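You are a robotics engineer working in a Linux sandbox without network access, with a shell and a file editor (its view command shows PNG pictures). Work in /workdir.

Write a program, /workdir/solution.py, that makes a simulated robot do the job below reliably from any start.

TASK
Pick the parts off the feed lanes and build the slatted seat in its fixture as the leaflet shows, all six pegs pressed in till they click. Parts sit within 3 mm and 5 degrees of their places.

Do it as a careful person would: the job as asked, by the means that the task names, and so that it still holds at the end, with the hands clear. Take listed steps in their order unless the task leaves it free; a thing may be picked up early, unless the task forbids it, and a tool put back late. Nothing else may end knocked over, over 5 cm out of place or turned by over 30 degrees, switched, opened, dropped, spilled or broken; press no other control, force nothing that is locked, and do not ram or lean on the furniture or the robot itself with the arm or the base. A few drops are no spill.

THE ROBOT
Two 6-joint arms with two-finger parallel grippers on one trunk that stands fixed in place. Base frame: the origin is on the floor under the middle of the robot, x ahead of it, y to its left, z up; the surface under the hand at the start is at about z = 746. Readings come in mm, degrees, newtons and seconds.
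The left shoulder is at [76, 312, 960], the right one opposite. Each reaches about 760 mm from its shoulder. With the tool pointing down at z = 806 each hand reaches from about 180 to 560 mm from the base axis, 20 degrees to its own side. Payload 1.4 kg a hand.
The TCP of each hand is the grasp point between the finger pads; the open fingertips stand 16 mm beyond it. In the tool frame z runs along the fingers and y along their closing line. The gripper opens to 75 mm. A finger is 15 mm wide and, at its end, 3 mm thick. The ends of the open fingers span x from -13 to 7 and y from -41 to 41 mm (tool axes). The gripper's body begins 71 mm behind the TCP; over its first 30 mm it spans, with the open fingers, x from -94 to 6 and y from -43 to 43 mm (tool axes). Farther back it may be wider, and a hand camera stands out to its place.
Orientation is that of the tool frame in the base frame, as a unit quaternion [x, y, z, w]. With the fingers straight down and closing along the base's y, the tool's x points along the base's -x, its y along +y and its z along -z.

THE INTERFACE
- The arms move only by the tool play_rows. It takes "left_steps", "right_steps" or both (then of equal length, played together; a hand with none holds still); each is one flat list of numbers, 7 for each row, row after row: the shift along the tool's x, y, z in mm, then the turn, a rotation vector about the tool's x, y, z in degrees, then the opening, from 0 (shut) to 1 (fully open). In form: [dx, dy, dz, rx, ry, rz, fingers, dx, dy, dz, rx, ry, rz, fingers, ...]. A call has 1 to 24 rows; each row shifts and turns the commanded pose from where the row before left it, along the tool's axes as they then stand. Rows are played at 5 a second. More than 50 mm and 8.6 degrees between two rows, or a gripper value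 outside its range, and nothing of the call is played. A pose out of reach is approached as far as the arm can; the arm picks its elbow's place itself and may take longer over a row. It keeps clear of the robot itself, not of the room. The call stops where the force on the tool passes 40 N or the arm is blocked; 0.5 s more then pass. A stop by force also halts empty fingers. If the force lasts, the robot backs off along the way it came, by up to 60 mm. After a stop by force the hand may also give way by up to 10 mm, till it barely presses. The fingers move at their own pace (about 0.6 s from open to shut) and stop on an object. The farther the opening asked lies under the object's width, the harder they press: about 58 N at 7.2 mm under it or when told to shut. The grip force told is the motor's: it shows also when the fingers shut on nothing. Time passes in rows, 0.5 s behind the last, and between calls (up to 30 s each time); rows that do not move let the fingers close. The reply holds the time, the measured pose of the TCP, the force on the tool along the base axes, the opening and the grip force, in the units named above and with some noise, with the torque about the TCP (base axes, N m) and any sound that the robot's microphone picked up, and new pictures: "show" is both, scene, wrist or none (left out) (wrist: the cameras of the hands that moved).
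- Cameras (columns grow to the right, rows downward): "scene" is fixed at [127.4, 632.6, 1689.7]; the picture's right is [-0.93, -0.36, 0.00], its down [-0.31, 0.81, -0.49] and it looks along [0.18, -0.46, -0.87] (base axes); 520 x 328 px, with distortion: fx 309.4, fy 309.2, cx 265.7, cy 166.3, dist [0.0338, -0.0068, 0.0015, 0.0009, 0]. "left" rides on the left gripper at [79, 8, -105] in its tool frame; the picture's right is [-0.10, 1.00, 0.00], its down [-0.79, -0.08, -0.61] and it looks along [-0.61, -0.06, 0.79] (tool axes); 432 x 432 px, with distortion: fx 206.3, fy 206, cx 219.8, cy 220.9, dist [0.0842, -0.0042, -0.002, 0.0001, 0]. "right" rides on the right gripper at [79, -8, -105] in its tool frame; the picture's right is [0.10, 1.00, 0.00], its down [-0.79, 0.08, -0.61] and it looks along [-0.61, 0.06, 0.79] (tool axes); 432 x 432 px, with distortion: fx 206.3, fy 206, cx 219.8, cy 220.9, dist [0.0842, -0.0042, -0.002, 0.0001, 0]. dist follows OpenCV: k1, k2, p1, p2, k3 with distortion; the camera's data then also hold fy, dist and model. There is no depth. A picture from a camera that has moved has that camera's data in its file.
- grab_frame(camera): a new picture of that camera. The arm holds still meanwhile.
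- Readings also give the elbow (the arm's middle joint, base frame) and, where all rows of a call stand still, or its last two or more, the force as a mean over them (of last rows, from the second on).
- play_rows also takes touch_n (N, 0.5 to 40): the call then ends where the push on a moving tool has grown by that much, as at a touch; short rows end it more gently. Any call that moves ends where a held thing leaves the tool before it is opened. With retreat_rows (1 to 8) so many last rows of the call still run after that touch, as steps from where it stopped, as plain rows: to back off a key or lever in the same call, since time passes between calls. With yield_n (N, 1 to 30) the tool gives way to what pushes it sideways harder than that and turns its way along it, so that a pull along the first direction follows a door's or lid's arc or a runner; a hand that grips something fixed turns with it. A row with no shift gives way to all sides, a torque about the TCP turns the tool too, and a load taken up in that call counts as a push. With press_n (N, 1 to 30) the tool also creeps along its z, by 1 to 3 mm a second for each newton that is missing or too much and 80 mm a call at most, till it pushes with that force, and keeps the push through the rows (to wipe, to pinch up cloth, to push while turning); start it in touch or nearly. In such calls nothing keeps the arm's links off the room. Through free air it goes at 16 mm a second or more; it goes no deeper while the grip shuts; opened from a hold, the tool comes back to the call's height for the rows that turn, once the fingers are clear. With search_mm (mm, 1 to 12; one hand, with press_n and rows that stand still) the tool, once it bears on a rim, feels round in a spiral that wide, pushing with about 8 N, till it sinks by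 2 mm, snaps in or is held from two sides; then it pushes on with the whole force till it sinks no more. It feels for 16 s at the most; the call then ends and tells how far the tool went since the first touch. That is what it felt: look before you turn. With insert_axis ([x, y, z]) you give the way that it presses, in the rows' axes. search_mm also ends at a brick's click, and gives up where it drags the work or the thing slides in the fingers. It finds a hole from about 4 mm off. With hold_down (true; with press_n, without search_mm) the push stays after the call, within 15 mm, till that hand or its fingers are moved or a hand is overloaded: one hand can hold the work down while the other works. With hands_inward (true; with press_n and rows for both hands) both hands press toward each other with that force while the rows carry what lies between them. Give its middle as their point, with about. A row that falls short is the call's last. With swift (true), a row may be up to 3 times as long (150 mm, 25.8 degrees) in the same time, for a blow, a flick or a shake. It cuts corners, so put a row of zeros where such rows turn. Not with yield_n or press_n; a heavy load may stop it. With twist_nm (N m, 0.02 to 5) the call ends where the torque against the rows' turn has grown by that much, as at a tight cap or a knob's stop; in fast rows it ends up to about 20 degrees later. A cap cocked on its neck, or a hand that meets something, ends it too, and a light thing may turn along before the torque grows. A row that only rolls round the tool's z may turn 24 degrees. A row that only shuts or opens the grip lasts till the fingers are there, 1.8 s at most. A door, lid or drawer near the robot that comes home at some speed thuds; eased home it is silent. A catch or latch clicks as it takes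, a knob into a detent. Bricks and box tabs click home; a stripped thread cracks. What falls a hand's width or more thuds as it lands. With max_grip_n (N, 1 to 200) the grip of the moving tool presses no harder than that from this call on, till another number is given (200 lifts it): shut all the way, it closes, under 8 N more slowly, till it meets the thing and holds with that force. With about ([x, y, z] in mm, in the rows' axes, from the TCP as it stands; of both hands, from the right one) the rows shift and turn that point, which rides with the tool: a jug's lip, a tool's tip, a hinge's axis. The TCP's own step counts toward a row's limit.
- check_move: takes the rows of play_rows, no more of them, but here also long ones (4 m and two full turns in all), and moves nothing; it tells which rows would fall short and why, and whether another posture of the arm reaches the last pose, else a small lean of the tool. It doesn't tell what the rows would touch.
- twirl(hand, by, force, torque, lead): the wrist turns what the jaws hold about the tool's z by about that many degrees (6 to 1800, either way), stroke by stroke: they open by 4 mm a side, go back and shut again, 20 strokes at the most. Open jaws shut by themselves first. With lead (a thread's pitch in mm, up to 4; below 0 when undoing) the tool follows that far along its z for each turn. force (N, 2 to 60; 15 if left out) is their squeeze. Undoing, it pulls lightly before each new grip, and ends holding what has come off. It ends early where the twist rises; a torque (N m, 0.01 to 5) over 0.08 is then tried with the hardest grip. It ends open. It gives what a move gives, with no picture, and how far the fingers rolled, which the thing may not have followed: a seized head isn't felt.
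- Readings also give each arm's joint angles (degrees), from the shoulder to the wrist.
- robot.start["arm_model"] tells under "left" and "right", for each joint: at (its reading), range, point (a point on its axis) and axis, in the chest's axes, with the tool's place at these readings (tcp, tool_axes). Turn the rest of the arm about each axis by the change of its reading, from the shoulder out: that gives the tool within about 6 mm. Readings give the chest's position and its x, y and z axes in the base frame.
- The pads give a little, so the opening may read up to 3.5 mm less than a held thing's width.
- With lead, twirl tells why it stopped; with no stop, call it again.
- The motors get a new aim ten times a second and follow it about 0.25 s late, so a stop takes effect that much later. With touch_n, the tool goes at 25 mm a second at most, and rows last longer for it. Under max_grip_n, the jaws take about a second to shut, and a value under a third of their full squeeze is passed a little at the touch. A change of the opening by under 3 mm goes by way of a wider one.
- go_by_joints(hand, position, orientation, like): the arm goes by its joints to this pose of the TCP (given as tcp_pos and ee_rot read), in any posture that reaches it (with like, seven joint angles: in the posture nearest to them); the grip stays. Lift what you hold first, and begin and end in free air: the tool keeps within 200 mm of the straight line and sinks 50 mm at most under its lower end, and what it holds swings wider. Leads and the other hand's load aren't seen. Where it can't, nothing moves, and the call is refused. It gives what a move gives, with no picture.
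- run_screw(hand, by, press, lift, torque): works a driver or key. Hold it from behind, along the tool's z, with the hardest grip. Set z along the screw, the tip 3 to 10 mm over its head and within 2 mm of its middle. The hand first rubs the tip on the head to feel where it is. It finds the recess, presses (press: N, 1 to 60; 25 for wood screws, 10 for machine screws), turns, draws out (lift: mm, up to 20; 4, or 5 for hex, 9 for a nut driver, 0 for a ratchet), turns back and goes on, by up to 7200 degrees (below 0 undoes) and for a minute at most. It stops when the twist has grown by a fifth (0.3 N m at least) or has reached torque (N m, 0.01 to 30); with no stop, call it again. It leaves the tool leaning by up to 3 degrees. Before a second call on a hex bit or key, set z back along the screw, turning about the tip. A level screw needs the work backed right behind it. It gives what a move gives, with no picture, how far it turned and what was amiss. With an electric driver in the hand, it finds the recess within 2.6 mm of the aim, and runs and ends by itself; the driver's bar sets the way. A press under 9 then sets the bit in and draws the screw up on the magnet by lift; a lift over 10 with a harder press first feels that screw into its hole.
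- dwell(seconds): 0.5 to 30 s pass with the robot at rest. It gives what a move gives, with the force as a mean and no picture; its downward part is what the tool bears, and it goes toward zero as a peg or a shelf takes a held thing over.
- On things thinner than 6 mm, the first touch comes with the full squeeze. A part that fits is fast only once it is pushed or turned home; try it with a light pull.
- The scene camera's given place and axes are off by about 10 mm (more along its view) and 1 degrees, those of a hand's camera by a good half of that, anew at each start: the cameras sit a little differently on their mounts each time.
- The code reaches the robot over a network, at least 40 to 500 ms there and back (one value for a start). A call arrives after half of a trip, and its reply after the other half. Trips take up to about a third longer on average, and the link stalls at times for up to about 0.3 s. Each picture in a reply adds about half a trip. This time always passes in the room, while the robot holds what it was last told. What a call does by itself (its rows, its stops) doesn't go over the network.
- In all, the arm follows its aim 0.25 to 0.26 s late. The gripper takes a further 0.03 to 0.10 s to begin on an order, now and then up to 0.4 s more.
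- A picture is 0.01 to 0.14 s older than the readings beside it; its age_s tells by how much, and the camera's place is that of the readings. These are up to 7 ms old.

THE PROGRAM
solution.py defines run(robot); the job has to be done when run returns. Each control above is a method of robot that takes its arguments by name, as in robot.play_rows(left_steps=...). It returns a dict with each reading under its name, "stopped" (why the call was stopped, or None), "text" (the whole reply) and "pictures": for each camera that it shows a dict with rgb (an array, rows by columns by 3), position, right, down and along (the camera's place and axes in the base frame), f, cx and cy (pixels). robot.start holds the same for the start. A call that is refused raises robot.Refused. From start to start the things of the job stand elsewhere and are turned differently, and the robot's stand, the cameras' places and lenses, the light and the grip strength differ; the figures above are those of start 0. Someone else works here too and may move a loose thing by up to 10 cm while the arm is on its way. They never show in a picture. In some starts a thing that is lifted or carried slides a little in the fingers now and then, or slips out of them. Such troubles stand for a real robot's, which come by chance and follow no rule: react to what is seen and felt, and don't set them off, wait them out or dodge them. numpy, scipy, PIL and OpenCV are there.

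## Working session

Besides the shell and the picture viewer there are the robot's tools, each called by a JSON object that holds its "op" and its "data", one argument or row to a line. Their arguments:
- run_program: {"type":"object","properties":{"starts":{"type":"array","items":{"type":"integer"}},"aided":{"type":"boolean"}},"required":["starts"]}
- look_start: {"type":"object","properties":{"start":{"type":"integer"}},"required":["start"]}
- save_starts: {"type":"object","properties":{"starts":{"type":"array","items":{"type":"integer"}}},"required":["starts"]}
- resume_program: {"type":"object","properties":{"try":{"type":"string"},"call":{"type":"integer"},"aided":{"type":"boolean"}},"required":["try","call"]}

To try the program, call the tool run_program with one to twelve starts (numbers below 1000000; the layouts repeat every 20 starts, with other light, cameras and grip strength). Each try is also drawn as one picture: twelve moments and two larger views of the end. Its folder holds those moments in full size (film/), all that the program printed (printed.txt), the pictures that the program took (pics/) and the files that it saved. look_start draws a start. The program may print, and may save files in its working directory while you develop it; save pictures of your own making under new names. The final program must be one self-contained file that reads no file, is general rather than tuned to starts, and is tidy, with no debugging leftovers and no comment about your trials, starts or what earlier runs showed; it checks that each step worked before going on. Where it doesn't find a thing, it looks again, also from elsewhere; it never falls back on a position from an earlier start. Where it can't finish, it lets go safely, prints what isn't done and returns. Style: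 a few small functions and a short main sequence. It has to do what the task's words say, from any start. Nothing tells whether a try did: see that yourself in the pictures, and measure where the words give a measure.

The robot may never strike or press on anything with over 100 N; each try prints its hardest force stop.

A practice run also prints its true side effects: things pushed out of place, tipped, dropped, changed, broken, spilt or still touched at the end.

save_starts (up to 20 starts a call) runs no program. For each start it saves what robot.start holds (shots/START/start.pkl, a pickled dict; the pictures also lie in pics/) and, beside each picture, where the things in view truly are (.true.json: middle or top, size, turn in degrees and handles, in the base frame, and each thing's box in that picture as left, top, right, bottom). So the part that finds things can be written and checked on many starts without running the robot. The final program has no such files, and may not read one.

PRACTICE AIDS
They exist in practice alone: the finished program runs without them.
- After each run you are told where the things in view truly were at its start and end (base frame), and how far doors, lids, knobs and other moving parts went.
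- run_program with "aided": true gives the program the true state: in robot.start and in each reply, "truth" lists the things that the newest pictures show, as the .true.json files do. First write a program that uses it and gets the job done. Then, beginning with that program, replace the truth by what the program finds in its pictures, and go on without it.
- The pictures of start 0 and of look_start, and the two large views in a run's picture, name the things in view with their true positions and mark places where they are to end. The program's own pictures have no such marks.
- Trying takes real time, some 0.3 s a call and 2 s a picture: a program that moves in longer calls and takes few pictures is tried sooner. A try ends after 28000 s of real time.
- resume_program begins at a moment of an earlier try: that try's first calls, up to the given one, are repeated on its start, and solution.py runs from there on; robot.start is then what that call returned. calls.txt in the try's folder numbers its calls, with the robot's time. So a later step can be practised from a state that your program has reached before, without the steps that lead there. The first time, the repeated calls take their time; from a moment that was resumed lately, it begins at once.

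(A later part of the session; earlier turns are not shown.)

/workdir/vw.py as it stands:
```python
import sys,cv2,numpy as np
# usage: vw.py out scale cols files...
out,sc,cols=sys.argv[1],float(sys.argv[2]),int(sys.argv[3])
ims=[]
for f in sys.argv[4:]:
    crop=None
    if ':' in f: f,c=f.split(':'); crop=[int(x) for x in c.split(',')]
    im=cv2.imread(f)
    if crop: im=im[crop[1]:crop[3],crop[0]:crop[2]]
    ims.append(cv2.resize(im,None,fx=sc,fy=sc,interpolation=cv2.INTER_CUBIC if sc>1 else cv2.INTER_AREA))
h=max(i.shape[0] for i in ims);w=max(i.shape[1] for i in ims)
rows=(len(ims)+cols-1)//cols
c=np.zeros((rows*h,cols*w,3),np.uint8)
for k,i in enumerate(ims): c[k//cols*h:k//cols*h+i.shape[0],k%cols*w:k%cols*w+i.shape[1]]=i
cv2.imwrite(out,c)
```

```bash
cd /workdir; grep -v "  look" runs/015_start11/trace.txt | cut -c1-220
```

```text
mount [  73.57   -7.14 -101.52  -30.89  -28.17   80.94] 1.0
mount [  73.33   10.22 -102.06  -28.47  -31.43   91.77] 1.0
part cross rail 0.86 [  -0.06 -330.63   37.73   45.59   -0.13   -0.06] 0.07 0.07
part pale slat 0.82 [  -0.28 -258.76   40.29   45.46   -0.52   -0.05] 0.04 0.04
part side rail 0.8 [   0.08 -201.16   40.9    47.22    0.43   -0.03] 0.06 0.06
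part brown slat 0.76 [  -0.46 -394.25   40.5    46.37   -0.08   -0.06] 0.15 0.16
part cross rail 0.85 [ -0.3  406.9   37.32  45.47  -0.04  -0.02] 0.06 0.06
part side rail 0.84 [ -0.01 267.    40.13  45.89   0.2    0.03] 0.06 0.06
part pale slat 0.82 [ -0.11 208.72  40.27  45.31  -0.17   0.08] 0.03 0.03
part brown slat 0.81 [ -0.14 343.28  40.05  46.21  -0.16   0.07] 0.16 0.16
part pale slat 0.74 [ -0.52 478.46  40.79  44.85  -0.1   -0.05] 0.03 0.03
  moved [ 3.43 -2.12  2.73 -0.08  0.39  0.24]
leaflet [284.04  42.46  -6.51  -0.87   2.07   2.22] 0.8148148148148148
peg 0.8 [ 300.16 -235.77   29.41    0.38   -2.      0.  ]
peg 0.79 [184.38 -51.32  29.63  -2.12  -1.95   0.  ]
peg 0.77 [245.16 330.73  29.31   0.72  -2.21  -0.  ]
peg 0.77 [ 227.39 -207.43   29.32   -0.3    -0.03    0.  ]
peg 0.73 [163.54  17.12  29.44   1.88  -1.84   0.  ]
peg 0.71 [ 241.52 -141.07   29.37    0.7    -0.47   -0.  ]
== checkpoint 41 pale slat
plan 18.0 right [-116.    0.   90.] [-38.   0.  10.   0. 180.   0.]; 14.0 left [116.   0. -90.] [-38.   0.  10.   0. 160.   0.]; 18.0 left [  0.   0. -90.] [-38.   0.  10.   0. 180.   0.];
ease [0. 5. 8. 9. 0. 0.] 1.498839071623621
ease [0. 4. 8. 9. 0. 0.] 2.0070042160316746
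ease [0. 4. 8. 9. 0. 0.] 2.286412704240746
at grasp [ 0.07  0.64  0.04 -0.03  0.1  -0.01]
opening 43.1
in hand [-0.76 -0.87 -0.16 -4.94 -0.01  0.53]
hover [-3.63 -4.72 15.24  3.71  0.08 -0.25] [-3.  -3.5  0.   4.   0.   0. ]
down [-1.92 -5.19 10.42  3.47 -0.31 -0.14] [-0.3 -1.1  2.8]
slid [-1.4   1.8   8.39  2.4  -0.35 -0.28] [ 0.2 -0.4 -2. ]
down [-0.88  1.44  4.4   1.49  1.03 -0.25] [ 0.7 -1.1  0.9]
slid [ 0.89  0.39  3.14  1.96  2.6  -1.07] [ 0.9 -1.4  0.4]
wiggled [ 0.46  1.01  1.57  0.95 -0.97 -0.13] [ 0.9 -2.   5.9]
relaxed [ 0.26 -0.07  1.84 -0.15  0.06 -0.16] [ 3.3  2.1 -0.5]
placed pale slat [-0.04 -0.04  0.28 -0.29  0.07  0.11]
== checkpoint 81 pale slat
plan 14.0 left [116.   0. -90.] [-38.   0.  10.   0. 160.   0.]; 18.0 left [  0.   0. -90.] [-38.   0.  10.   0. 180.   0.];
ease [0. 0. 8. 0. 0. 0.] 5.0
ease [0. 0. 8. 0. 0. 0.] 5.0
ease [0. 0. 8. 0. 0. 0.] 5.0
at grasp [ 1.6  -0.59  1.89 -0.02  0.18  0.24]
opening 41.7
in hand [-2.7   0.24  2.55  0.12 -1.63 -0.44]
hover [ 3.38 -2.78 17.96  4.11  0.    0.04] [ 3.  -3.5  0.   4.  -0.   0. ]
down [ 4.84  0.04  8.54  4.7  -0.57 -0.03] [-2.8  0.7  1. ]
slid [ 6.63  1.45  7.62  2.48 -0.82  0.2 ] [-1.   0.7 -1.3]
down [ 5.63  1.27  4.16  1.53 -1.79  0.13] [-8.4  2.4  0.7]
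slid [-0.79  1.76  5.02  1.68 -2.15  0.32] [-0.3 -0.6 -2.1]
wiggled [ 1.2   0.6  -0.76 -0.08 -0.52  0.12] [1.2 0.  4.3]
relaxed [ 0.29  0.3  -0.64  0.02  0.01 -0.01] [ 3.4 -1.9  0.5]
placed pale slat [-0.02  0.34 -0.3  -0.35 -0.03 -0.03]
== checkpoint 126 pale slat
plan 18.0 left [  0.   0. -90.] [-38.   0.  10.   0. 180.   0.];
ease [0. 5. 8. 9. 0. 0.] -0.11010328665412317
ease [0. 5. 8. 9. 0. 0.] -1.6339522653097447
ease [0. 4. 8. 9. 0. 0.] -2.3413928383093037
at grasp [-0.25  0.79  0.41 -0.26 -0.09 -0.28]
opening 43.7
in hand [ 0.35 -0.56 -0.66 -4.28  0.38  0.69]
hover [ 1.59  2.84 15.08  6.6  -1.88 -0.06] [ 3.   3.5  0.   7.  -2.   0. ]
down [ 3.5   5.32  9.07  7.4  -2.34 -0.03] [-2.8  0.4  1.1]
slid [-0.84  7.4   8.91  7.51 -3.71  0.12] [ 0.8 -2.8 -0.9]
down [ 0.92  7.11  7.67  7.57 -2.5  -0.03] [-3.   2.   2.8]
slid [ 1.25  0.79  7.99  8.62 -3.06 -0.41] [ 2.9 -1.4 -1.4]
wiggled [ 1.17  0.23  1.15 -0.19 -0.25 -0.84] [ 1.1 -1.2  5.9]
relaxed [ 0.4   0.07  1.4  -1.31  0.19 -0.09] [ 1.1 -0.9 -0.8]
placed pale slat [ 0.14  0.39  0.11 -0.66  0.2  -0.09]
== checkpoint 168 brown slat
plan 18.0 right [-58.   0.  90.] [-38.   0.  10.   0. 180.   0.]; 18.0 left [ 58.   0. -90.] [-38.   0.  10.   0. 180.   0.];
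ease [0. 0. 8. 0. 0. 0.] 5.0
ease [0. 0. 8. 0. 0. 0.] 5.0
ease [0. 0. 8. 0. 0. 0.] 5.0
at grasp [-0.52 -0.14 -1.03  0.01 -0.27  0.14]
opening 41.7
in hand [ 1.96  0.32 -1.13  0.52  0.82  0.2 ]
hover [-2.7  -2.99 16.9  -7.16  1.95 -0.04] [-3.  -3.5  0.  -7.   2.   0. ]
down [-1.34 -6.21  6.41 -7.72  1.39 -0.12] [-3.5 -4.8  1.3]
slid [ 1.01 -5.57  5.83 -7.09  3.16 -0.03] [ 0.1 -1.5  0.8]
down [-0.64 -6.41  3.05 -8.12  1.81 -0.19] [1.1 3.1 5.4]
slid [ 0.49 -1.17  2.82 -9.44  1.85 -0.25] [ 1.7  1.5 -0.7]
wiggled [-0.88  0.22 -2.62 -0.23  0.7  -0.17] [-0.2  0.4  5.4]
relaxed [-0.04 -0.26 -1.22 -0.59  0.56 -0.04] [-1.2 -1.8 -0.7]
placed brown slat [ 0.04 -0.01 -0.79 -0.63 -0.09 -0.01]
== checkpoint 210 brown slat
plan 18.0 left [ 58.   0. -90.] [-38.   0.  10.   0. 180.   0.];
ease [0. 5. 8. 9. 0. 0.] 1.134048066321327
ease [0. 5. 8. 9. 0. 0.] 1.4988390716236495
ease [0. 5. 8. 9. 0. 0.] 1.4988390716236495
at grasp [-0.15  0.93  0.06  0.16 -0.16  0.21]
opening 43.4
in hand [-0.39 -0.95 -1.77 -5.05  1.    0.53]
hover [ 2.99  4.07 16.38  6.82 -2.04 -0.02] [ 3.   3.5  0.   7.  -2.   0. ]
down [ 5.06  5.69  8.71  7.05 -2.11 -0.02] [ 1.1 -1.   1.2]
slid [-2.3   7.21  7.69  7.14 -2.21 -0.02] [ 0.7 -0.7 -0.5]
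down [-0.31  6.18  6.41  7.45 -1.09 -0.4 ] [-2.7  1.3  2.5]
slid [ 0.77  1.03  6.28  8.33 -1.32 -0.47] [ 0.3 -0.1 -1.7]
wiggled [-0.11  1.56  1.49  0.31  0.94 -0.47] [ 1.8 -1.5  5.6]
relaxed [ 0.11  0.54  2.72 -0.76  1.7  -0.39] [-4.2  3.5 -0.9]
! retry brown slat [58.  0.]
hover [-3.55  3.46 15.38  6.85  2.25  0.06] [-3.   3.5  0.   7.   2.   0. ]
down [-0.54  6.48  6.11  7.41  1.7  -0.09] [0.2 0.2 0.6]
slid [1.89 7.29 5.68 6.67 3.23 0.03] [-1.8  2.7 -1. ]
down [0.96 7.33 4.11 8.12 2.12 0.14] [ 1.3 -1.7  4.1]
slid [0.99 2.2  3.98 9.   2.39 0.45] [ 0.  -0.1  1.1]
wiggled [-0.44  0.56 -0.08  0.38  1.44  0.18] [ 2.4 -1.2  6. ]
relaxed [ 0.03  0.54  0.85  0.35  0.67 -0.16] [-5.8  3.2 -0.1]
  moved [ 1.84  1.03 -0.13 -0.16 -0.   -0.23]
placed brown slat [ 0.08  0.28 -0.51  0.72  0.08  0.06]
== checkpoint 278 side rail
plan 18.0 right [  0. -90.   0.] [-38.   0.  16.   0. 180.   0.]; 18.0 left [ 0. 90.  0.] [-38.   0.  16.   0. 180.   0.];
ease [0. 0. 8. 0. 0. 0.] 5.0
  moved [ 1.3  -1.89  0.98 -0.15  0.06  0.15]
ease [0. 0. 8. 0. 0. 0.] 5.0
ease [0. 0. 8. 0. 0. 0.] 5.0
at grasp [-0.19 -0.16  0.09 -0.   -0.23 -0.15]
opening 26.9
in hand [-0.34  0.15 -0.88  0.43  0.77  0.07]
hover [-2.29 -3.48 17.1  -7.    1.92 -0.03] [-3.  -3.5  0.  -7.   2.   0. ]
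down [-1.9  -2.91  7.42 -6.77  1.92 -0.14] [ 1.5 -0.3  1.7]
slid [ 2.58 -2.68  8.52 -7.31  3.05  0.19] [-3.5 -1.  -1.4]
down [ 1.6  -2.43  2.42 -6.43  1.13  0.09] [1.1 1.6 3.9]
slid [ 0.18  3.61  3.1  -6.92  1.69 -0.49] [-1.4 -1.9 -0.6]
wiggled [-0.07  1.71 -0.9   1.58  0.24 -0.04] [-1.1 -1.7  6.2]
relaxed [-0.14 -0.2   0.15  2.18  0.86  0.01] [-0.4 -0.8 -0.9]
placed side rail [-0.41  0.26  1.27  1.35  0.83 -0.15]
== checkpoint 317 side rail
plan 18.0 left [ 0. 90.  0.] [-38.   0.  16.   0. 180.   0.];
ease [0. 0. 8. 0. 0. 0.] 5.0
ease [0. 0. 8. 0. 0. 0.] 5.0
ease [0. 0. 8. 0. 0. 0.] 5.0
at grasp [ 0.3  -0.46 -0.23  0.3   0.    0.19]
opening 26.9
in hand [-0.29  0.05  1.14  0.72 -0.32 -0.23]
hover [-2.96 -3.98 16.62 -7.04  1.91  0.15] [-3.  -3.5  0.  -7.   2.   0. ]
down [-2.12 -5.05  8.14 -7.27  1.79  0.27] [ 0.8 -0.1  4.3]
slid [ 1.09 -4.59  8.06 -7.29  3.27  0.51] [-4.   0.4 -1.2]
down [-0.02 -5.82  3.07 -7.72  1.33  0.26] [ 3.8 -0.5  3.3]
slid [ 0.62 -1.67  2.53 -9.22  1.53  0.26] [ 0.  -1.7  0.6]
wiggled [ 0.39 -1.59  3.76 -1.44  0.41  0.72] [-0.4  0.6  8. ]
relaxed [ 0.09 -1.83  4.78 -1.64  0.74  0.56] [ 1.9 -0.3 -0.4]
! retry side rail [ 0. 90.]
hover [ 2.57  4.2  13.54  7.23 -1.62 -0.14] [ 3.   3.5  0.   7.  -2.   0. ]
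down [ 6.72  2.07 10.33  6.68 -2.53 -0.04] [ 1.9 -0.2  2.6]
slid [-0.61  1.2  10.08  6.47 -2.99 -0.05] [ 1.7 -1.1 -1.9]
down [-0.47  2.07  3.72  6.65 -0.72 -0.14] [-1.7  1.4  1.3]
slid [-0.31 -4.96  2.32  7.35 -0.59 -0.24] [-1.9  2.2 -1.6]
wiggled [-0.05 -1.5  -0.98 -0.66  0.17 -0.06] [-1.4  1.4  6.3]
relaxed [ 0.33 -0.5   0.02 -0.95  0.52  0.03] [-1.6  0.6  0.1]
placed side rail [ 0.19 -0.45  0.61 -0.42  0.23  0.08]
== checkpoint 376 cross rail
plan 18.0 right [-116.    0.   90.] [-38.   0.  11.   0. 180.   0.]; 14.0 left [116.   0. -90.] [-38.   0.  11.   0. 160.   0.];
ease [0. 0. 8. 0. 0. 0.] 5.0
ease [0. 0. 8. 0. 0. 0.] 5.0
ease [0. 0. 8. 0. 0. 0.] 5.0
at grasp [ 0.35 -0.7   0.63  0.07 -0.1   0.2 ]
opening 31.9
in hand [-0.62  0.14 -2.33 -0.07  0.52 -0.27]
hover [-2.57 -4.05 25.74 -6.75 -0.02 -0.  ] [-3.  -3.5 10.  -7.   0.   0. ]
down [-1.13 -5.23 11.84 -7.08 -0.51 -0.08] [ 0.4  0.7 -0.7]
slid [-0.08  1.5   8.86 -7.68 -0.56  0.18] [ 1.4  1.3 -1.1]
down [-1.24  0.95  5.35 -0.92 -2.74 -0.1 ] [-0.7  2.7  2.7]
slid [ 2.2   2.14  2.87 -0.53 -1.2  -0.03] [-1.5 -2.6 -0.4]
wiggled [ 0.65  0.45 -0.21 -0.29 -0.34 -0.03] [-2.4 -3.4  5.8]
relaxed [ 0.23 -0.41 -0.05 -0.33 -0.07 -0.24] [-0.1  0.7 -1.7]
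placed cross rail [-0.27 -0.15  1.9  -0.02  0.76 -0.34]
== checkpoint 417 cross rail
plan 14.0 left [116.   0. -90.] [-38.   0.  11.   0. 160.   0.];
ease [0. 0. 8. 0. 0. 0.] 5.0
ease [0. 0. 8. 0. 0. 0.] 5.0
ease [0. 0. 8. 0. 0. 0.] 5.0
at grasp [-0.35  0.12  0.71  0.03 -0.28 -0.44]
opening 31.9
in hand [ 0.37  0.24 -0.71  0.77  1.53  0.27]
hover [ 4.05  3.   25.93  6.89  0.11 -0.09] [ 3.   3.5 10.   7.  -0.   0. ]
down [ 3.94  4.08 17.65  7.54 -0.21 -0.05] [ 0.5 -0.1  0.8]
slid [ 3.25 -2.53 15.3   8.59 -0.6   0.05] [-1.9  1.5 -0.9]
down [ 3.37 -1.19 11.88  1.38  2.59 -0.1 ] [-3.7  1.1 -0.2]
slid [-1.25 -0.15  5.04  2.03  1.78  0.02] [ 1.  -0.5 -2.5]
wiggled [ 1.38 -0.37 -0.16  0.31 -0.37 -0.13] [-0.6  0.4  3.9]
relaxed [-0.28  0.21 -0.44  0.21 -0.04  0.13] [ 0.7  0.2 -1.1]
placed cross rail [-1.29 -0.08  1.77 -0.48  0.9   0.02]
== checkpoint 457 peg
plan 5.5 right [ 302. -235.]>[  0. -90.] t-100 [ -1.  -4.  -8. -30.  10.   3.]; 2.0 left [185. -52.]>[116.  90.] t0 [  6.   0.  -7.   0. -40.   0.]; 1.3 left [245. 331.]>[-116.  -90.] t10 [  4.   0.  -8.   0. -30.   0.];
peg at [164.02  17.86  28.37  -0.13  -0.45  -0.02]
peg at [164.44  17.87  28.21  -0.23  -1.38  -0.02]
at grasp [ 3.36 -0.23  2.14 -0.19  0.3   0.21]
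opening 16.5
in hand [-2.06 -0.03 -1.77  0.74 -2.66 -0.56]
hover [ 0.04 -1.37 68.44  0.16  0.17  0.08] [  -2.32   -0.12    7.17   -0.5  -152.79   -1.26]
hover [-0.67 -1.04 46.15  0.18 -0.2   0.  ] [  -2.12   -0.12    6.91   -0.48 -153.08   -1.17]
hover [ 0.06  0.03 37.21  0.1   0.08  0.1 ] [  -1.88   -0.07    6.61   -0.48 -152.84   -1.17]
== checkpoint 496 over hole
  [call 497 t=775.2] the left tool went since the first touch: [-0.2, 0.0, -6.9] | stopped in row 2 (left hand): it sank and bears again, or is held from two sides; the commanded pose is now the measured one
searched [ 0.65 -0.3  14.03 -0.09 -0.5  -0.3 ] [-0.7  0.  -0.4]
seen [ 0.94 -0.04 14.15 -0.04 -0.48 -0.23] [  -1.83   -0.04    6.51   -0.47 -152.76   -1.13]
Traceback (most recent call last):
  File "solution.py", line 1190, in run
    globals().get('_main', _run)(_Spy(robot))
    ~~~~~~~~~~~~~~~~~~~~~~~~~~~~^^^^^^^^^^^^^
  File "solution.py", line 1143, in run
    assemble(cell)
    ~~~~~~~~^^^^^^
  File "solution.py", line 1134, in assemble
    (fit_peg if kind == "peg" else fit_part)(cell, kind)
    ~~~~~~~~~~~~~~~~~~~~~~~~~~~~~~~~~~~~~~~~^^^^^^^^^^^^
  File "solution.py", line 1127, in fit_peg
    raise Failed("test")
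<run_path>.Failed: test
```

```bash
cd /workdir; ls runs | tail -3; ls runs/015_start11/state*; n=$(ls runs/015_start11/look*.jpg | wc -l); echo $n; python3 vw.py v/a.png 0.66 3 $(ls runs/015_start11/look*.jpg | tail -7 | sed 3d); tail -4 runs/015_start11/calls.txt
```

```text
012_start8
014_start8
015_start11
runs/015_start11/state0041.pkl
runs/015_start11/state0081.pkl
runs/015_start11/state0126.pkl
runs/015_start11/state0168.pkl
runs/015_start11/state0210.pkl
runs/015_start11/state0278.pkl
runs/015_start11/state0317.pkl
runs/015_start11/state0376.pkl
runs/015_start11/state0417.pkl
runs/015_start11/state0457.pkl
runs/015_start11/state0496.pkl
92
495 769.7 s play_rows
496 770.6 s play_rows
497 775.2 s play_rows
498 775.5 s grab_frame
```

View /workdir/v/a.png

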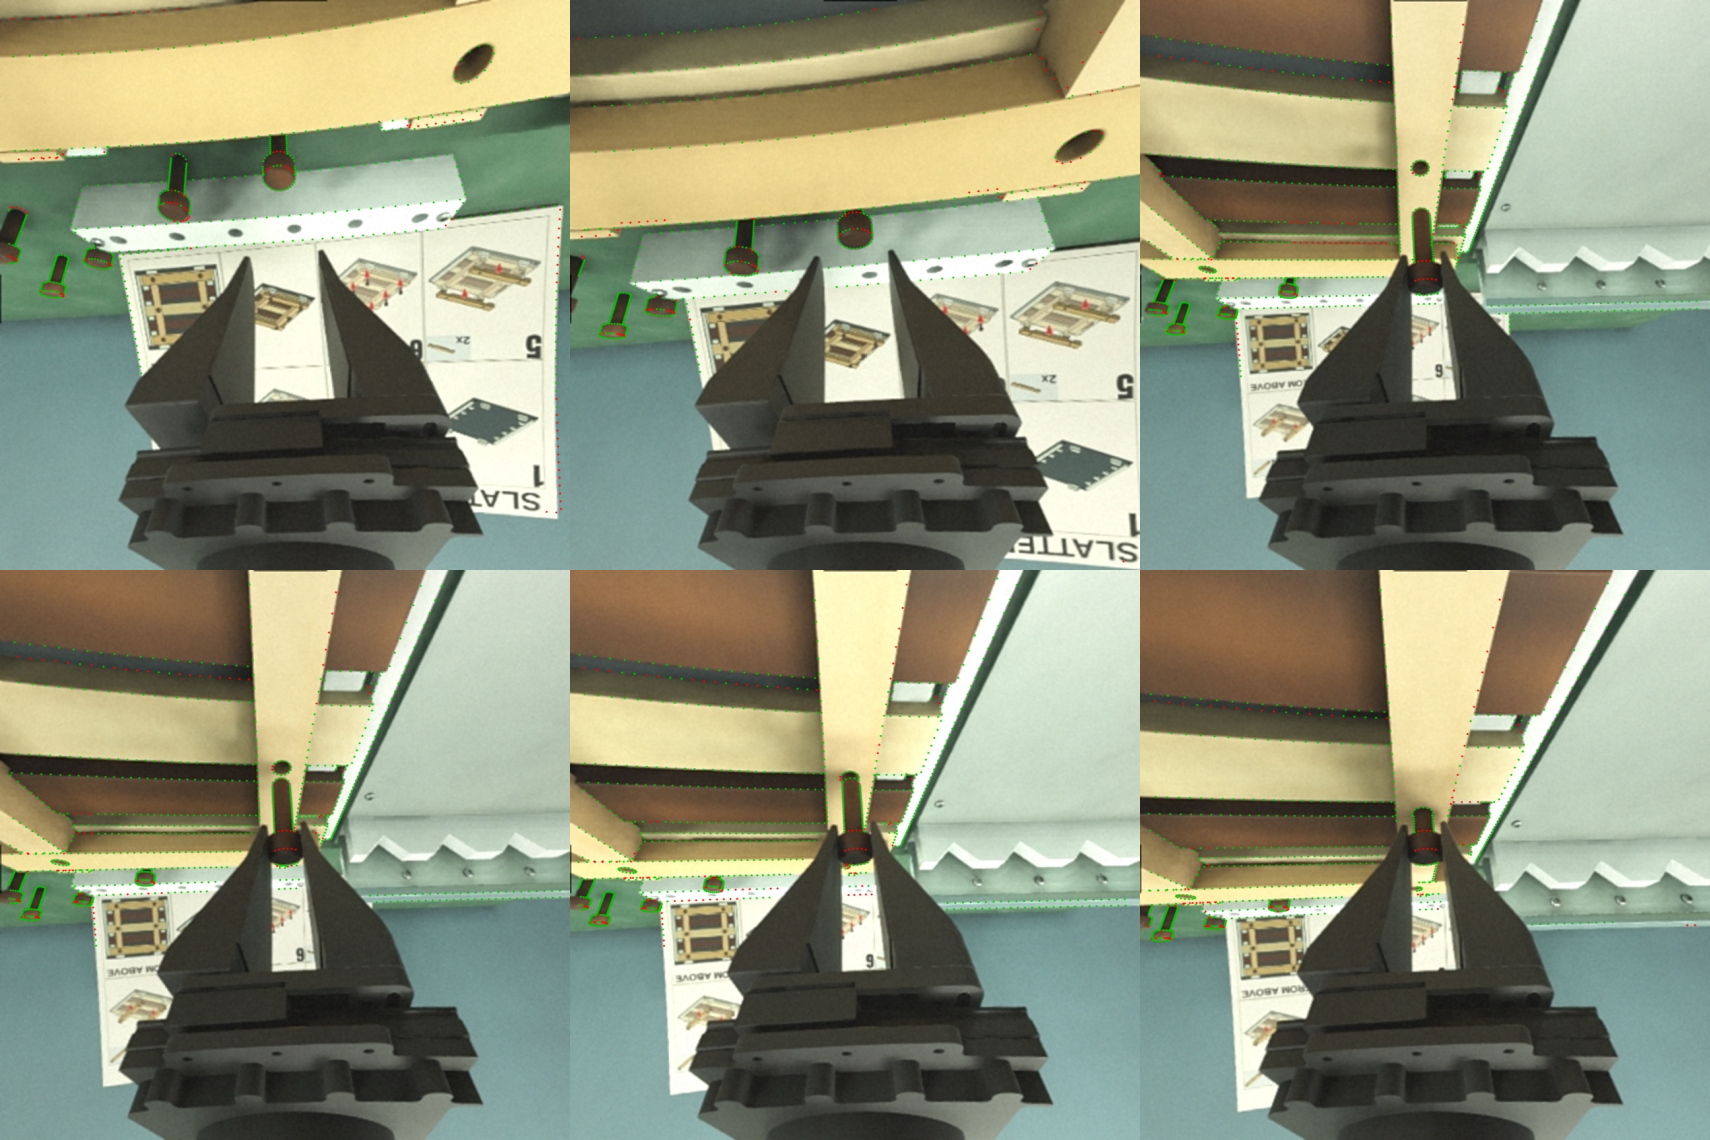

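```bash
cd /workdir; cat mk.sh; wc -l src/*; cat src/a_geom.py src/b_see.py
```

```text
cd /workdir/src; cat [a-y]_*.py > ../lib.py
if [ "$1" = final ]; then grep -v '#D$' ../lib.py > ../solution.py; else cat ../lib.py z_debug.py ${1:-} > ../solution.py; fi
python3 -m py_compile ../solution.py
  211 src/a_geom.py
  167 src/b_see.py
  224 src/c_arm.py
  278 src/d_survey.py
  141 src/e_parts.py
  106 src/f_pegs.py
   11 src/x_probe.txt
   16 src/y_main.py
   79 src/z_debug.py
 1233 total
"""Build the slatted seat: five slats, two side rails, two cross rails, six pegs.

Box models of the fixture and the parts are fitted to the edges in the wrist pictures. Each fit also
calibrates the arm that took the picture. Lengths are in mm, angles in degrees, poses are 4 x 4 matrices.
The world frame is that of the fixture: origin in the middle of its plate, x away from the robot, z up.
"""
import itertools

import cv2
import numpy as np
from scipy.optimize import linear_sum_assignment
from scipy.spatial.transform import Rotation

inv, norm = np.linalg.inv, np.linalg.norm


class Failed(Exception):
    """A step that cannot be finished."""


# ---------------------------------------------------------------- poses

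def pose(x=0, y=0, z=0, rx=0, ry=0, rz=0):
    matrix = np.eye(4)
    matrix[:3, :3] = cv2.Rodrigues(np.radians([rx, ry, rz]))[0]
    matrix[:3, 3] = x, y, z
    return matrix


def twist(matrix):
    """The six numbers from which pose() makes this matrix."""
    return np.r_[matrix[:3, 3], Rotation.from_matrix(matrix[:3, :3]).as_rotvec(degrees=True)]


def unit(vectors):
    return vectors / (norm(vectors, axis=-1, keepdims=True) + 1e-9)


def dot(a, b):
    return (a * b).sum(-1)


def apply(matrix, points):
    """Points moved by a pose, or by each pose of a stack."""
    shift = matrix[:3, 3] if matrix.ndim == 2 else matrix[:, None, :3, 3]
    return np.asarray(points, float) @ matrix[..., :3, :3].swapaxes(-1, -2) + shift


def adjoint(matrix):
    """Turns a small twist about the axes of this pose into one about the axes of its parent frame."""
    turn, out = matrix[:3, :3], np.zeros((6, 6))
    out[:3, :3] = out[3:, 3:] = turn
    out[:3, 3:] = np.radians(np.cross(matrix[:3, 3], turn.T).T)
    return out


def spread(*sigma):
    return np.diag(np.square(sigma, dtype=float))


def between(start, end, share):
    step = twist(inv(start) @ end)
    return start @ pose(*step * share)


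def grid(*axes):
    return np.array(list(itertools.product(*axes)), float)


def poses(twists):
    out = np.tile(np.eye(4), (len(twists), 1, 1))
    out[:, :3, :3] = Rotation.from_rotvec(twists[:, 3:], degrees=True).as_matrix()
    out[:, :3, 3] = twists[:, :3]
    return out


def raised(at, height):
    return pose(z=height) @ at


def backed(tool, by):
    return tool @ pose(z=-by)


DOWN = pose(ry=180)


# ---------------------------------------------------------------- shapes

def box(x0, x1, y0, y1, z0, z1):
    return np.sort([[x0, y0, z0], [x1, y1, z1]], axis=0).astype(float)


def inside(boxes, points):
    return ((points[:, None] > boxes[:, 0]) & (points[:, None] < boxes[:, 1])).all(2).any(1)


def hidden(boxes, eye, points):
    """Which points lie behind one of the boxes."""
    ray = points - eye
    ray[abs(ray) < 1e-6] = 1e-6
    a, b = (boxes[:, 0] - eye) / ray[:, None], (boxes[:, 1] - eye) / ray[:, None]
    enter, leave = np.minimum(a, b).max(2), np.maximum(a, b).min(2)
    return ((enter < leave) & (leave > 0) & (enter < 1 - 0.8 / norm(ray, axis=1)[:, None])).any(1)


def box_edges(boxes, fillet, pitch=5):
    """Samples on the outer edges of a body made of boxes: point, direction, the two faces' normals, fillet."""
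    axes, out = np.eye(3), []
    for (low, high), a, i, j in itertools.product(boxes, range(3), (0, 1), (0, 1)):
        u, v = (a + 1) % 3, (a + 2) % 3
        one, two = axes[u] * (2 * i - 1), axes[v] * (2 * j - 1)
        count = max(1, round((high[a] - low[a]) / pitch))
        for k in range(count):
            point = low + (high - low) * (axes[a] * (k + 0.5) / count + axes[u] * i + axes[v] * j)
            if not inside(boxes, point + 0.1 * np.array([one - two, two - one, one + two])).any():
                out.append((point, axes[a], one, two, fillet))
    return out


def rim_edges(x, z, radius, face=1, fillet=0, count=14):
    """Samples round a level circle: the mouth of a hole, or with a fillet the end of a cylinder."""
    out = []
    for angle in np.arange(count) * 2 * np.pi / count:
        radial, up = np.array([np.cos(angle), np.sin(angle), 0]), np.array([0, 0, face])
        out.append(([x, 0, z] + radius * radial, np.cross([0, 0, 1], radial), up, radial if fillet else up, fillet))
    return out


def outline_edge(point, along, radius=0):
    """A sample that is in sight from all sides: on a plain line, or on the flank of a cylinder round it."""
    return point, along, np.zeros(3), np.zeros(3), radius


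class Shape:
    def __init__(self, boxes, edges, bright=False):
        self.boxes, self.bright = np.array(boxes).reshape(-1, 2, 3), bright
        self.points, self.along, self.one, self.two, self.fillet = (np.array(column, float) for column in zip(*edges))


def bar(size, notch_at, notch_width, notch_depth, holes):
    """A part along x with two notches in its top, or with a negative depth in its underside."""
    length, width, height = np.array(size) / 2
    cuts = [-length, *np.sort([s * notch_at + t * notch_width / 2 for s in (-1, 1) for t in (-1, 1)]), length]
    thin = (-height, height - notch_depth) if notch_depth > 0 else (-height - notch_depth, height)
    boxes = np.array([box(a, b, -width, width, *(thin if k % 2 else (-height, height)))
                      for k, (a, b) in enumerate(zip(cuts, cuts[1:]))])
    rims = [rim_edges(x, thin[1] if abs(x) == notch_at else height, 5.35) for x in holes]
    shape = Shape(boxes, box_edges(boxes, 0.7) + sum(rims, []))
    shape.size, shape.holes = np.array(size, float), holes
    shape.corners = grid((-length, length), (-width, width), (-height, height))
    return shape


def fixture_shape():
    boxes = []
    for s in (-1, 1):
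        boxes += [box(x - 7.7, x + 7.7, s * 112, s * 134, 0, 8.4) for x in (-87, -29, 29, 87)]
        boxes += [box(s * 137.4, s * 151.1, y - 20, y + 20, 0, 23.7) for y in (-90, 90)]
        boxes += [box(-136.5, 136.5, s * 140.3, s * 153, 0, 8.6)]
    return Shape(boxes, box_edges(np.array(boxes), 1.8, 4), bright=True)


def stand_shape():
    """The peg rack behind the fixture and the end walls of the feed lanes."""
    boxes = np.array([box(204, 237.2, -135.5, 135.5, -11, 27.6),
                      box(146.5, 171.2, -440, -168, -11, 70.3), box(146.5, 171.2, 168, 530, -11, 70.3)])
    return Shape(boxes, [edge for edge in box_edges(boxes, 1, 8) if edge[0][0] > 200 or edge[0][2] > 69])


def leaflet_shape():
    """The leaflet's front page, with x up the page and z out of it, and the room behind it."""
    page = box_edges(box(0, 297, -210, 210, -0.3, 0)[None], 0, 8)
    return Shape([box(0, 297, -210, 210, -150, -0.3)], page, bright=True)


def peg_shape():
    """A peg along z, with the middle of its head at the origin."""
    boxes, edges = [], rim_edges(0, -40, 4.8, -1, 0.7, 12) + rim_edges(0, -5, 9, -1, 0.7, 28) + rim_edges(0, 5, 9, 1, 0.7, 28)
    for low, high, r in ((-40, -5, 4.8), (-5, 5, 9)):
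        boxes += [box(-r * np.cos(a), r * np.cos(a), -r * np.sin(a), r * np.sin(a), low, high) for a in (0.3, 0.79, 1.27)]
        edges += [outline_edge([0, 0, z], [0, 0, way], r) for z in np.arange(low + 1.5, high - 1, 1.5) for way in (-1, 1)]
    return Shape(boxes, edges)


FINGER_OUTSIDE = np.array([[7, 21.3, -45.1], [7, 14.7, -29.3], [7, 7.1, -11], [7, 4.3, 4.8], [7, 2.9, 12.6]])
FINGER_BACK = np.array([[-6.3, 0, 14.9], [-17.2, 0, 2.5], [-25.2, 0, -9.7], [-36.2, 0, -26.4]])
FINGER_TIP = np.array([[6.5, 0.2, 16.2], [6.5, 1.6, 16.2]])
FINGER_ROOT = np.array([[7, 23, -62], [7, 0, -62], [-62, 0, -62]])


def finger_line(line, opening, side):
    return (line + [0, opening / 2, 0]) * [1, side, 1]


def finger_shape(opening):
    """The outline of both fingers as the hand's camera sees it, in the tool frame."""
    edges = []
    for side, line in itertools.product((-1, 1), (FINGER_OUTSIDE, FINGER_BACK, FINGER_TIP)):
        line = finger_line(line, opening, side)
        edges += [outline_edge(a + t * (b - a), unit(b - a))
                  for a, b in zip(line, line[1:]) for t in (0.1, 0.3, 0.5, 0.7, 0.9)]
    return Shape([], edges)


FIXTURE, STAND, LEAFLET, PEG = fixture_shape(), stand_shape(), leaflet_shape(), peg_shape()
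SHAPES = {"pale slat": bar((280, 42, 18), 90, 28, 5, (-90, 90)),
          "brown slat": bar((280, 42, 18), 90, 28, 5, ()),
          "side rail": bar((274, 27, 28), 116, 33, 10, (-116, 0, 116)),
          "cross rail": bar((262, 32, 19), 90, 28, -9, (-90, 90))}
TABLE = -10.0


# ---------------------------------------------------------------- seeing

class Thing:
    """A shape with a pose and its covariance. The pose of a held thing is kept in the camera's frame."""

    def __init__(self, kind, shape, at, cov, held=False, support=0.0, samples=0):
        self.kind, self.shape, self.pose, self.cov, self.held = kind, shape, at, cov, held
        self.support, self.samples = support, samples


class View:
    """A picture, with the pose of its camera in the world and that pose's covariance.

    Colours are balanced on the grey gripper, which fills the middle of the picture's lower edge.
    """

    def __init__(self, picture, camera, cov):
        self.rgb, self.pose, self.cov = picture["rgb"].astype(np.float32), camera, cov
        self.lens = np.array([[picture["f"], 0, picture["cx"]], [0, picture["fy"], picture["cy"]], [0, 0, 1]])
        self.dist = np.array(picture["dist"], float)
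        self.smooth = cv2.GaussianBlur(self.rgb, (0, 0), 0.6)
        self.clear = np.zeros(self.rgb.shape[:2], np.float32)
        self.clear[4:-4, 4:-4] = 1
        red, green, _ = np.moveaxis(self.smooth / unit(self.rgb[-30:, 150:-150].mean((0, 1))) / 3 ** 0.5, 2, 0)
        self.redness = cv2.GaussianBlur((red - green) / (red + green + 20), (0, 0), 1.5).astype(np.float32)

    def project(self, points):
        """Pixels of points given in the camera's frame."""
        depth = np.maximum(points[..., 2], 1)
        x, y = points[..., 0] / depth, points[..., 1] / depth
        r2, (k1, k2, p1, p2) = np.minimum(x * x + y * y, 4), self.dist[:4]
        scale = 1 + k1 * r2 + k2 * r2 * r2
        x, y = x * scale + 2 * p1 * x * y + p2 * (r2 + 2 * x * x), y * scale + p1 * (r2 + 2 * y * y) + 2 * p2 * x * y
        return np.stack([x, y], -1) * np.diag(self.lens)[:2] + self.lens[:2, 2]

    def pixels(self, points):
        return self.project(apply(inv(self.pose), points))

    def rays(self, pixels):
        flat = cv2.undistortPoints(np.array(pixels, float).reshape(-1, 1, 2), self.lens, self.dist)[:, 0]
        return np.c_[flat, np.ones(len(flat))] @ self.pose[:3, :3].T

    def on_level(self, pixels, height):
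        rays, eye = self.rays(pixels), self.pose[:3, 3]
        return eye + rays * (height - eye[2]) / rays[:, 2:]

    def mask_hand(self, mount, opening):
        outline = lambda points: np.round(self.project(apply(inv(mount), points))).astype(np.int32)
        for side in (-1, 1):
            edge = np.vstack([FINGER_ROOT[:1], FINGER_OUTSIDE, FINGER_TIP[::-1], FINGER_BACK, FINGER_ROOT[2:]])
            cv2.fillPoly(self.clear, [outline(finger_line(edge, opening, side))], 0)
        root = outline([[7, y, -52] for y in (-70, 0, 70)])
        cv2.fillPoly(self.clear, [np.vstack([root, [[root[2, 0], 999], [root[0, 0], 999]]]).astype(np.int32)], 0)
        self.clear = cv2.erode(self.clear, np.ones((5, 5)))

    def seen_from(self, thing):
        return thing.pose if thing.held else inv(self.pose) @ thing.pose


def sample(image, pixels):
    pixels = pixels.astype(np.float32)
    flat = pixels.reshape(pixels.shape[0], -1, 2)
    out = cv2.remap(image, flat[..., 0], flat[..., 1], cv2.INTER_LINEAR)
    return out.reshape(pixels.shape[:-1] + image.shape[2:])


def project_edges(view, shape, places, pick=slice(None)):
    """For each place of the shape before the camera: its edge samples, their pixels, outward normals and weights."""
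    turn, shift = places[:, :3, :3], places[:, None, :3, 3]
    along, one, two, corner = shape.along[pick], shape.one[pick], shape.two[pick], (shape.one + shape.two)[pick]
    sight = unit(-shift @ turn - shape.points[pick])
    least, most = np.sort([dot(sight, one), dot(sight, two)], axis=0)
    contour = (least < 0) & (most > 0.08) | ~corner.any(1)
    crease = (least > 0.15) & (corner[:, 2] > 0 if shape.bright else True)
    aside = unit(np.cross(along, sight))
    aside *= np.where(dot(aside, corner) < 0, -1, 1)[..., None]
    points = shape.points[pick] + shape.fillet[pick, None] * (np.where(crease[..., None], unit(corner), aside) - corner)
    at = lambda p: apply(places, p)
    pixels = view.project(at(points))
    step, outward = (view.project(at(points + way)) - pixels for way in (0.5 * along, corner * [0.3, 0.3, 0]))
    normal = unit(step)[..., ::-1] * [1, -1]
    normal *= np.where(dot(outward, normal) < 0, -1, 1)[..., None]
    in_sight = (norm(step, axis=-1) > 0.1) & (at(points)[..., 2] > 15) & (sample(view.clear, pixels) > 0.9)
    return points, pixels, normal, (contour + 0.6 * crease) * in_sight


def rate(view, shape, places, blur, most=160):
    """How well the picture's edges agree with the shape at each of these places before the camera."""
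    image = cv2.GaussianBlur(np.sqrt(view.rgb + 10), (0, 0), blur)
    gx, gy = (cv2.Sobel(image, -1, *order) * blur for order in ((1, 0), (0, 1)))
    pick = np.random.default_rng(0).permutation(len(shape.points))[:most * 3]
    scores = []
    for chunk in np.array_split(places, len(places) // 400 + 1):
        _, pixels, normal, weight = project_edges(view, shape, chunk, pick)
        x, y, nx, ny = sample(gx, pixels), sample(gy, pixels), normal[..., :1], normal[..., 1:]
        across, along = x * nx + y * ny, norm(x * ny - y * nx, axis=-1)
        across = np.maximum(-across.sum(-1), 0) / 3 ** 0.5 if shape.bright else norm(across, axis=-1)
        scores.append(((np.sqrt(across) - np.sqrt(along)) * weight).sum(1) / (weight.sum(1) + 0.08 * len(pick)))
    return np.concatenate(scores)


def find_edges(view, shape, pixels, normal, reach):
    """The offset along each normal to the likeliest edge in the picture, and that edge's strength."""
    steps = np.arange(-int(2.5 * reach + 1.5) - 0.5, int(2.5 * reach + 1.5) + 0.6, 0.5)
    line = pixels[:, None] + normal[:, None] * steps[:, None]
    profile = sum(sample(view.smooth, line + k * normal[:, None, ::-1] * [1, -1]) for k in (-1, 0, 1)) / 3
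    slope, steps = profile[:, 2:] - profile[:, :-2], steps[2:-2]
    slope = np.maximum(-slope.mean(2), 0) if shape.bright else norm(slope, axis=2) / 3 ** 0.5
    before, here, after = slope[:, :-2], slope[:, 1:-1], slope[:, 2:]
    peak = (here >= before) & (here > after) & (here > (12 if shape.bright else 3.5))
    best = (np.arange(len(here)), (peak * np.sqrt(here) * np.exp(-0.5 * (steps / reach) ** 2)).argmax(1))
    fine = 0.25 * (before - after)[best] / np.minimum((before - 2 * here + after)[best], -1e-6)
    return steps[best[1]] + fine, (here * peak)[best]


def match(view, thing, things, reach):
    """Pair the thing's visible edge samples with edges in the picture."""
    place = view.seen_from(thing)
    points, pixels, normal, weight = (a[0] for a in project_edges(view, thing.shape, place[None]))
    index, lifted = np.flatnonzero(weight), points + thing.shape.fillet[:, None] * (thing.shape.one + thing.shape.two)
    for other in things:
        if len(index) and len(other.shape.boxes):
            back = inv(view.seen_from(other))
            index = index[~hidden(other.shape.boxes, back[:3, 3], apply(back @ place, lifted[index]))]
    thing.samples, thing.support = len(index), 0.0
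    if len(index) < 6:
        return None
    offset, strength = find_edges(view, thing.shape, pixels[index], normal[index], reach)
    thing.support = np.average((strength > 0) & (abs(offset) < 0.9), weights=weight[index] ** 3)
    found = pixels[index] + normal[index] * offset[:, None]
    return points[index], found, normal[index], weight[index] * np.minimum(strength / 20, 1)


def linearise(view, place, points, found, normal):
    """The pixel errors of matched samples, and their derivatives by a twist of the thing."""
    error = lambda p: dot(view.project(apply(place, p)) - found, normal)
    now = error(points)
    by_shift = np.array([error(points + 0.01 * axis) - now for axis in np.eye(3)]).T / 0.01
    return now, np.c_[by_shift, np.radians(np.cross(points, by_shift))]


def fit(view, things, reaches=(3, 2, 1.5, 1, 1), scenery=()):
    """Move the camera and the things, each within its covariance, until their edges lie on the picture's."""
    items = [view, *things]
    first, prior = [inv(item.pose) for item in items], [inv(item.cov) for item in items]
    for reach in reaches:
        matches = [match(view, thing, [*things, *scenery], reach) for thing in things]
        for _ in range(2):
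            info, pull = np.zeros((len(items) * 6,) * 2), np.zeros(len(items) * 6)
            for k, item in enumerate(items):
                own = np.arange(6) + 6 * k
                info[np.ix_(own, own)] += prior[k]
                pull[own] += prior[k] @ twist(first[k] @ item.pose)
                if k and matches[k - 1]:
                    place = view.seen_from(item)
                    error, slope = linearise(view, place, *matches[k - 1][:3])
                    slope = np.c_[-slope @ adjoint(inv(place)) * (not item.held), slope]
                    weight, both = matches[k - 1][3] / (1 + (2 * error / reach) ** 2), np.r_[0:6, own]
                    info[np.ix_(both, both)] += slope.T @ (slope * weight[:, None])
                    pull[both] += slope.T @ (weight * error)
            for item, step in zip(items, -np.linalg.solve(info, pull).reshape(-1, 6)):
                item.pose = item.pose @ pose(*step)
    cov = inv(info)
    for k, item in enumerate(items):
        item.cov = cov[6 * k:6 * k + 6, 6 * k:6 * k + 6]
```

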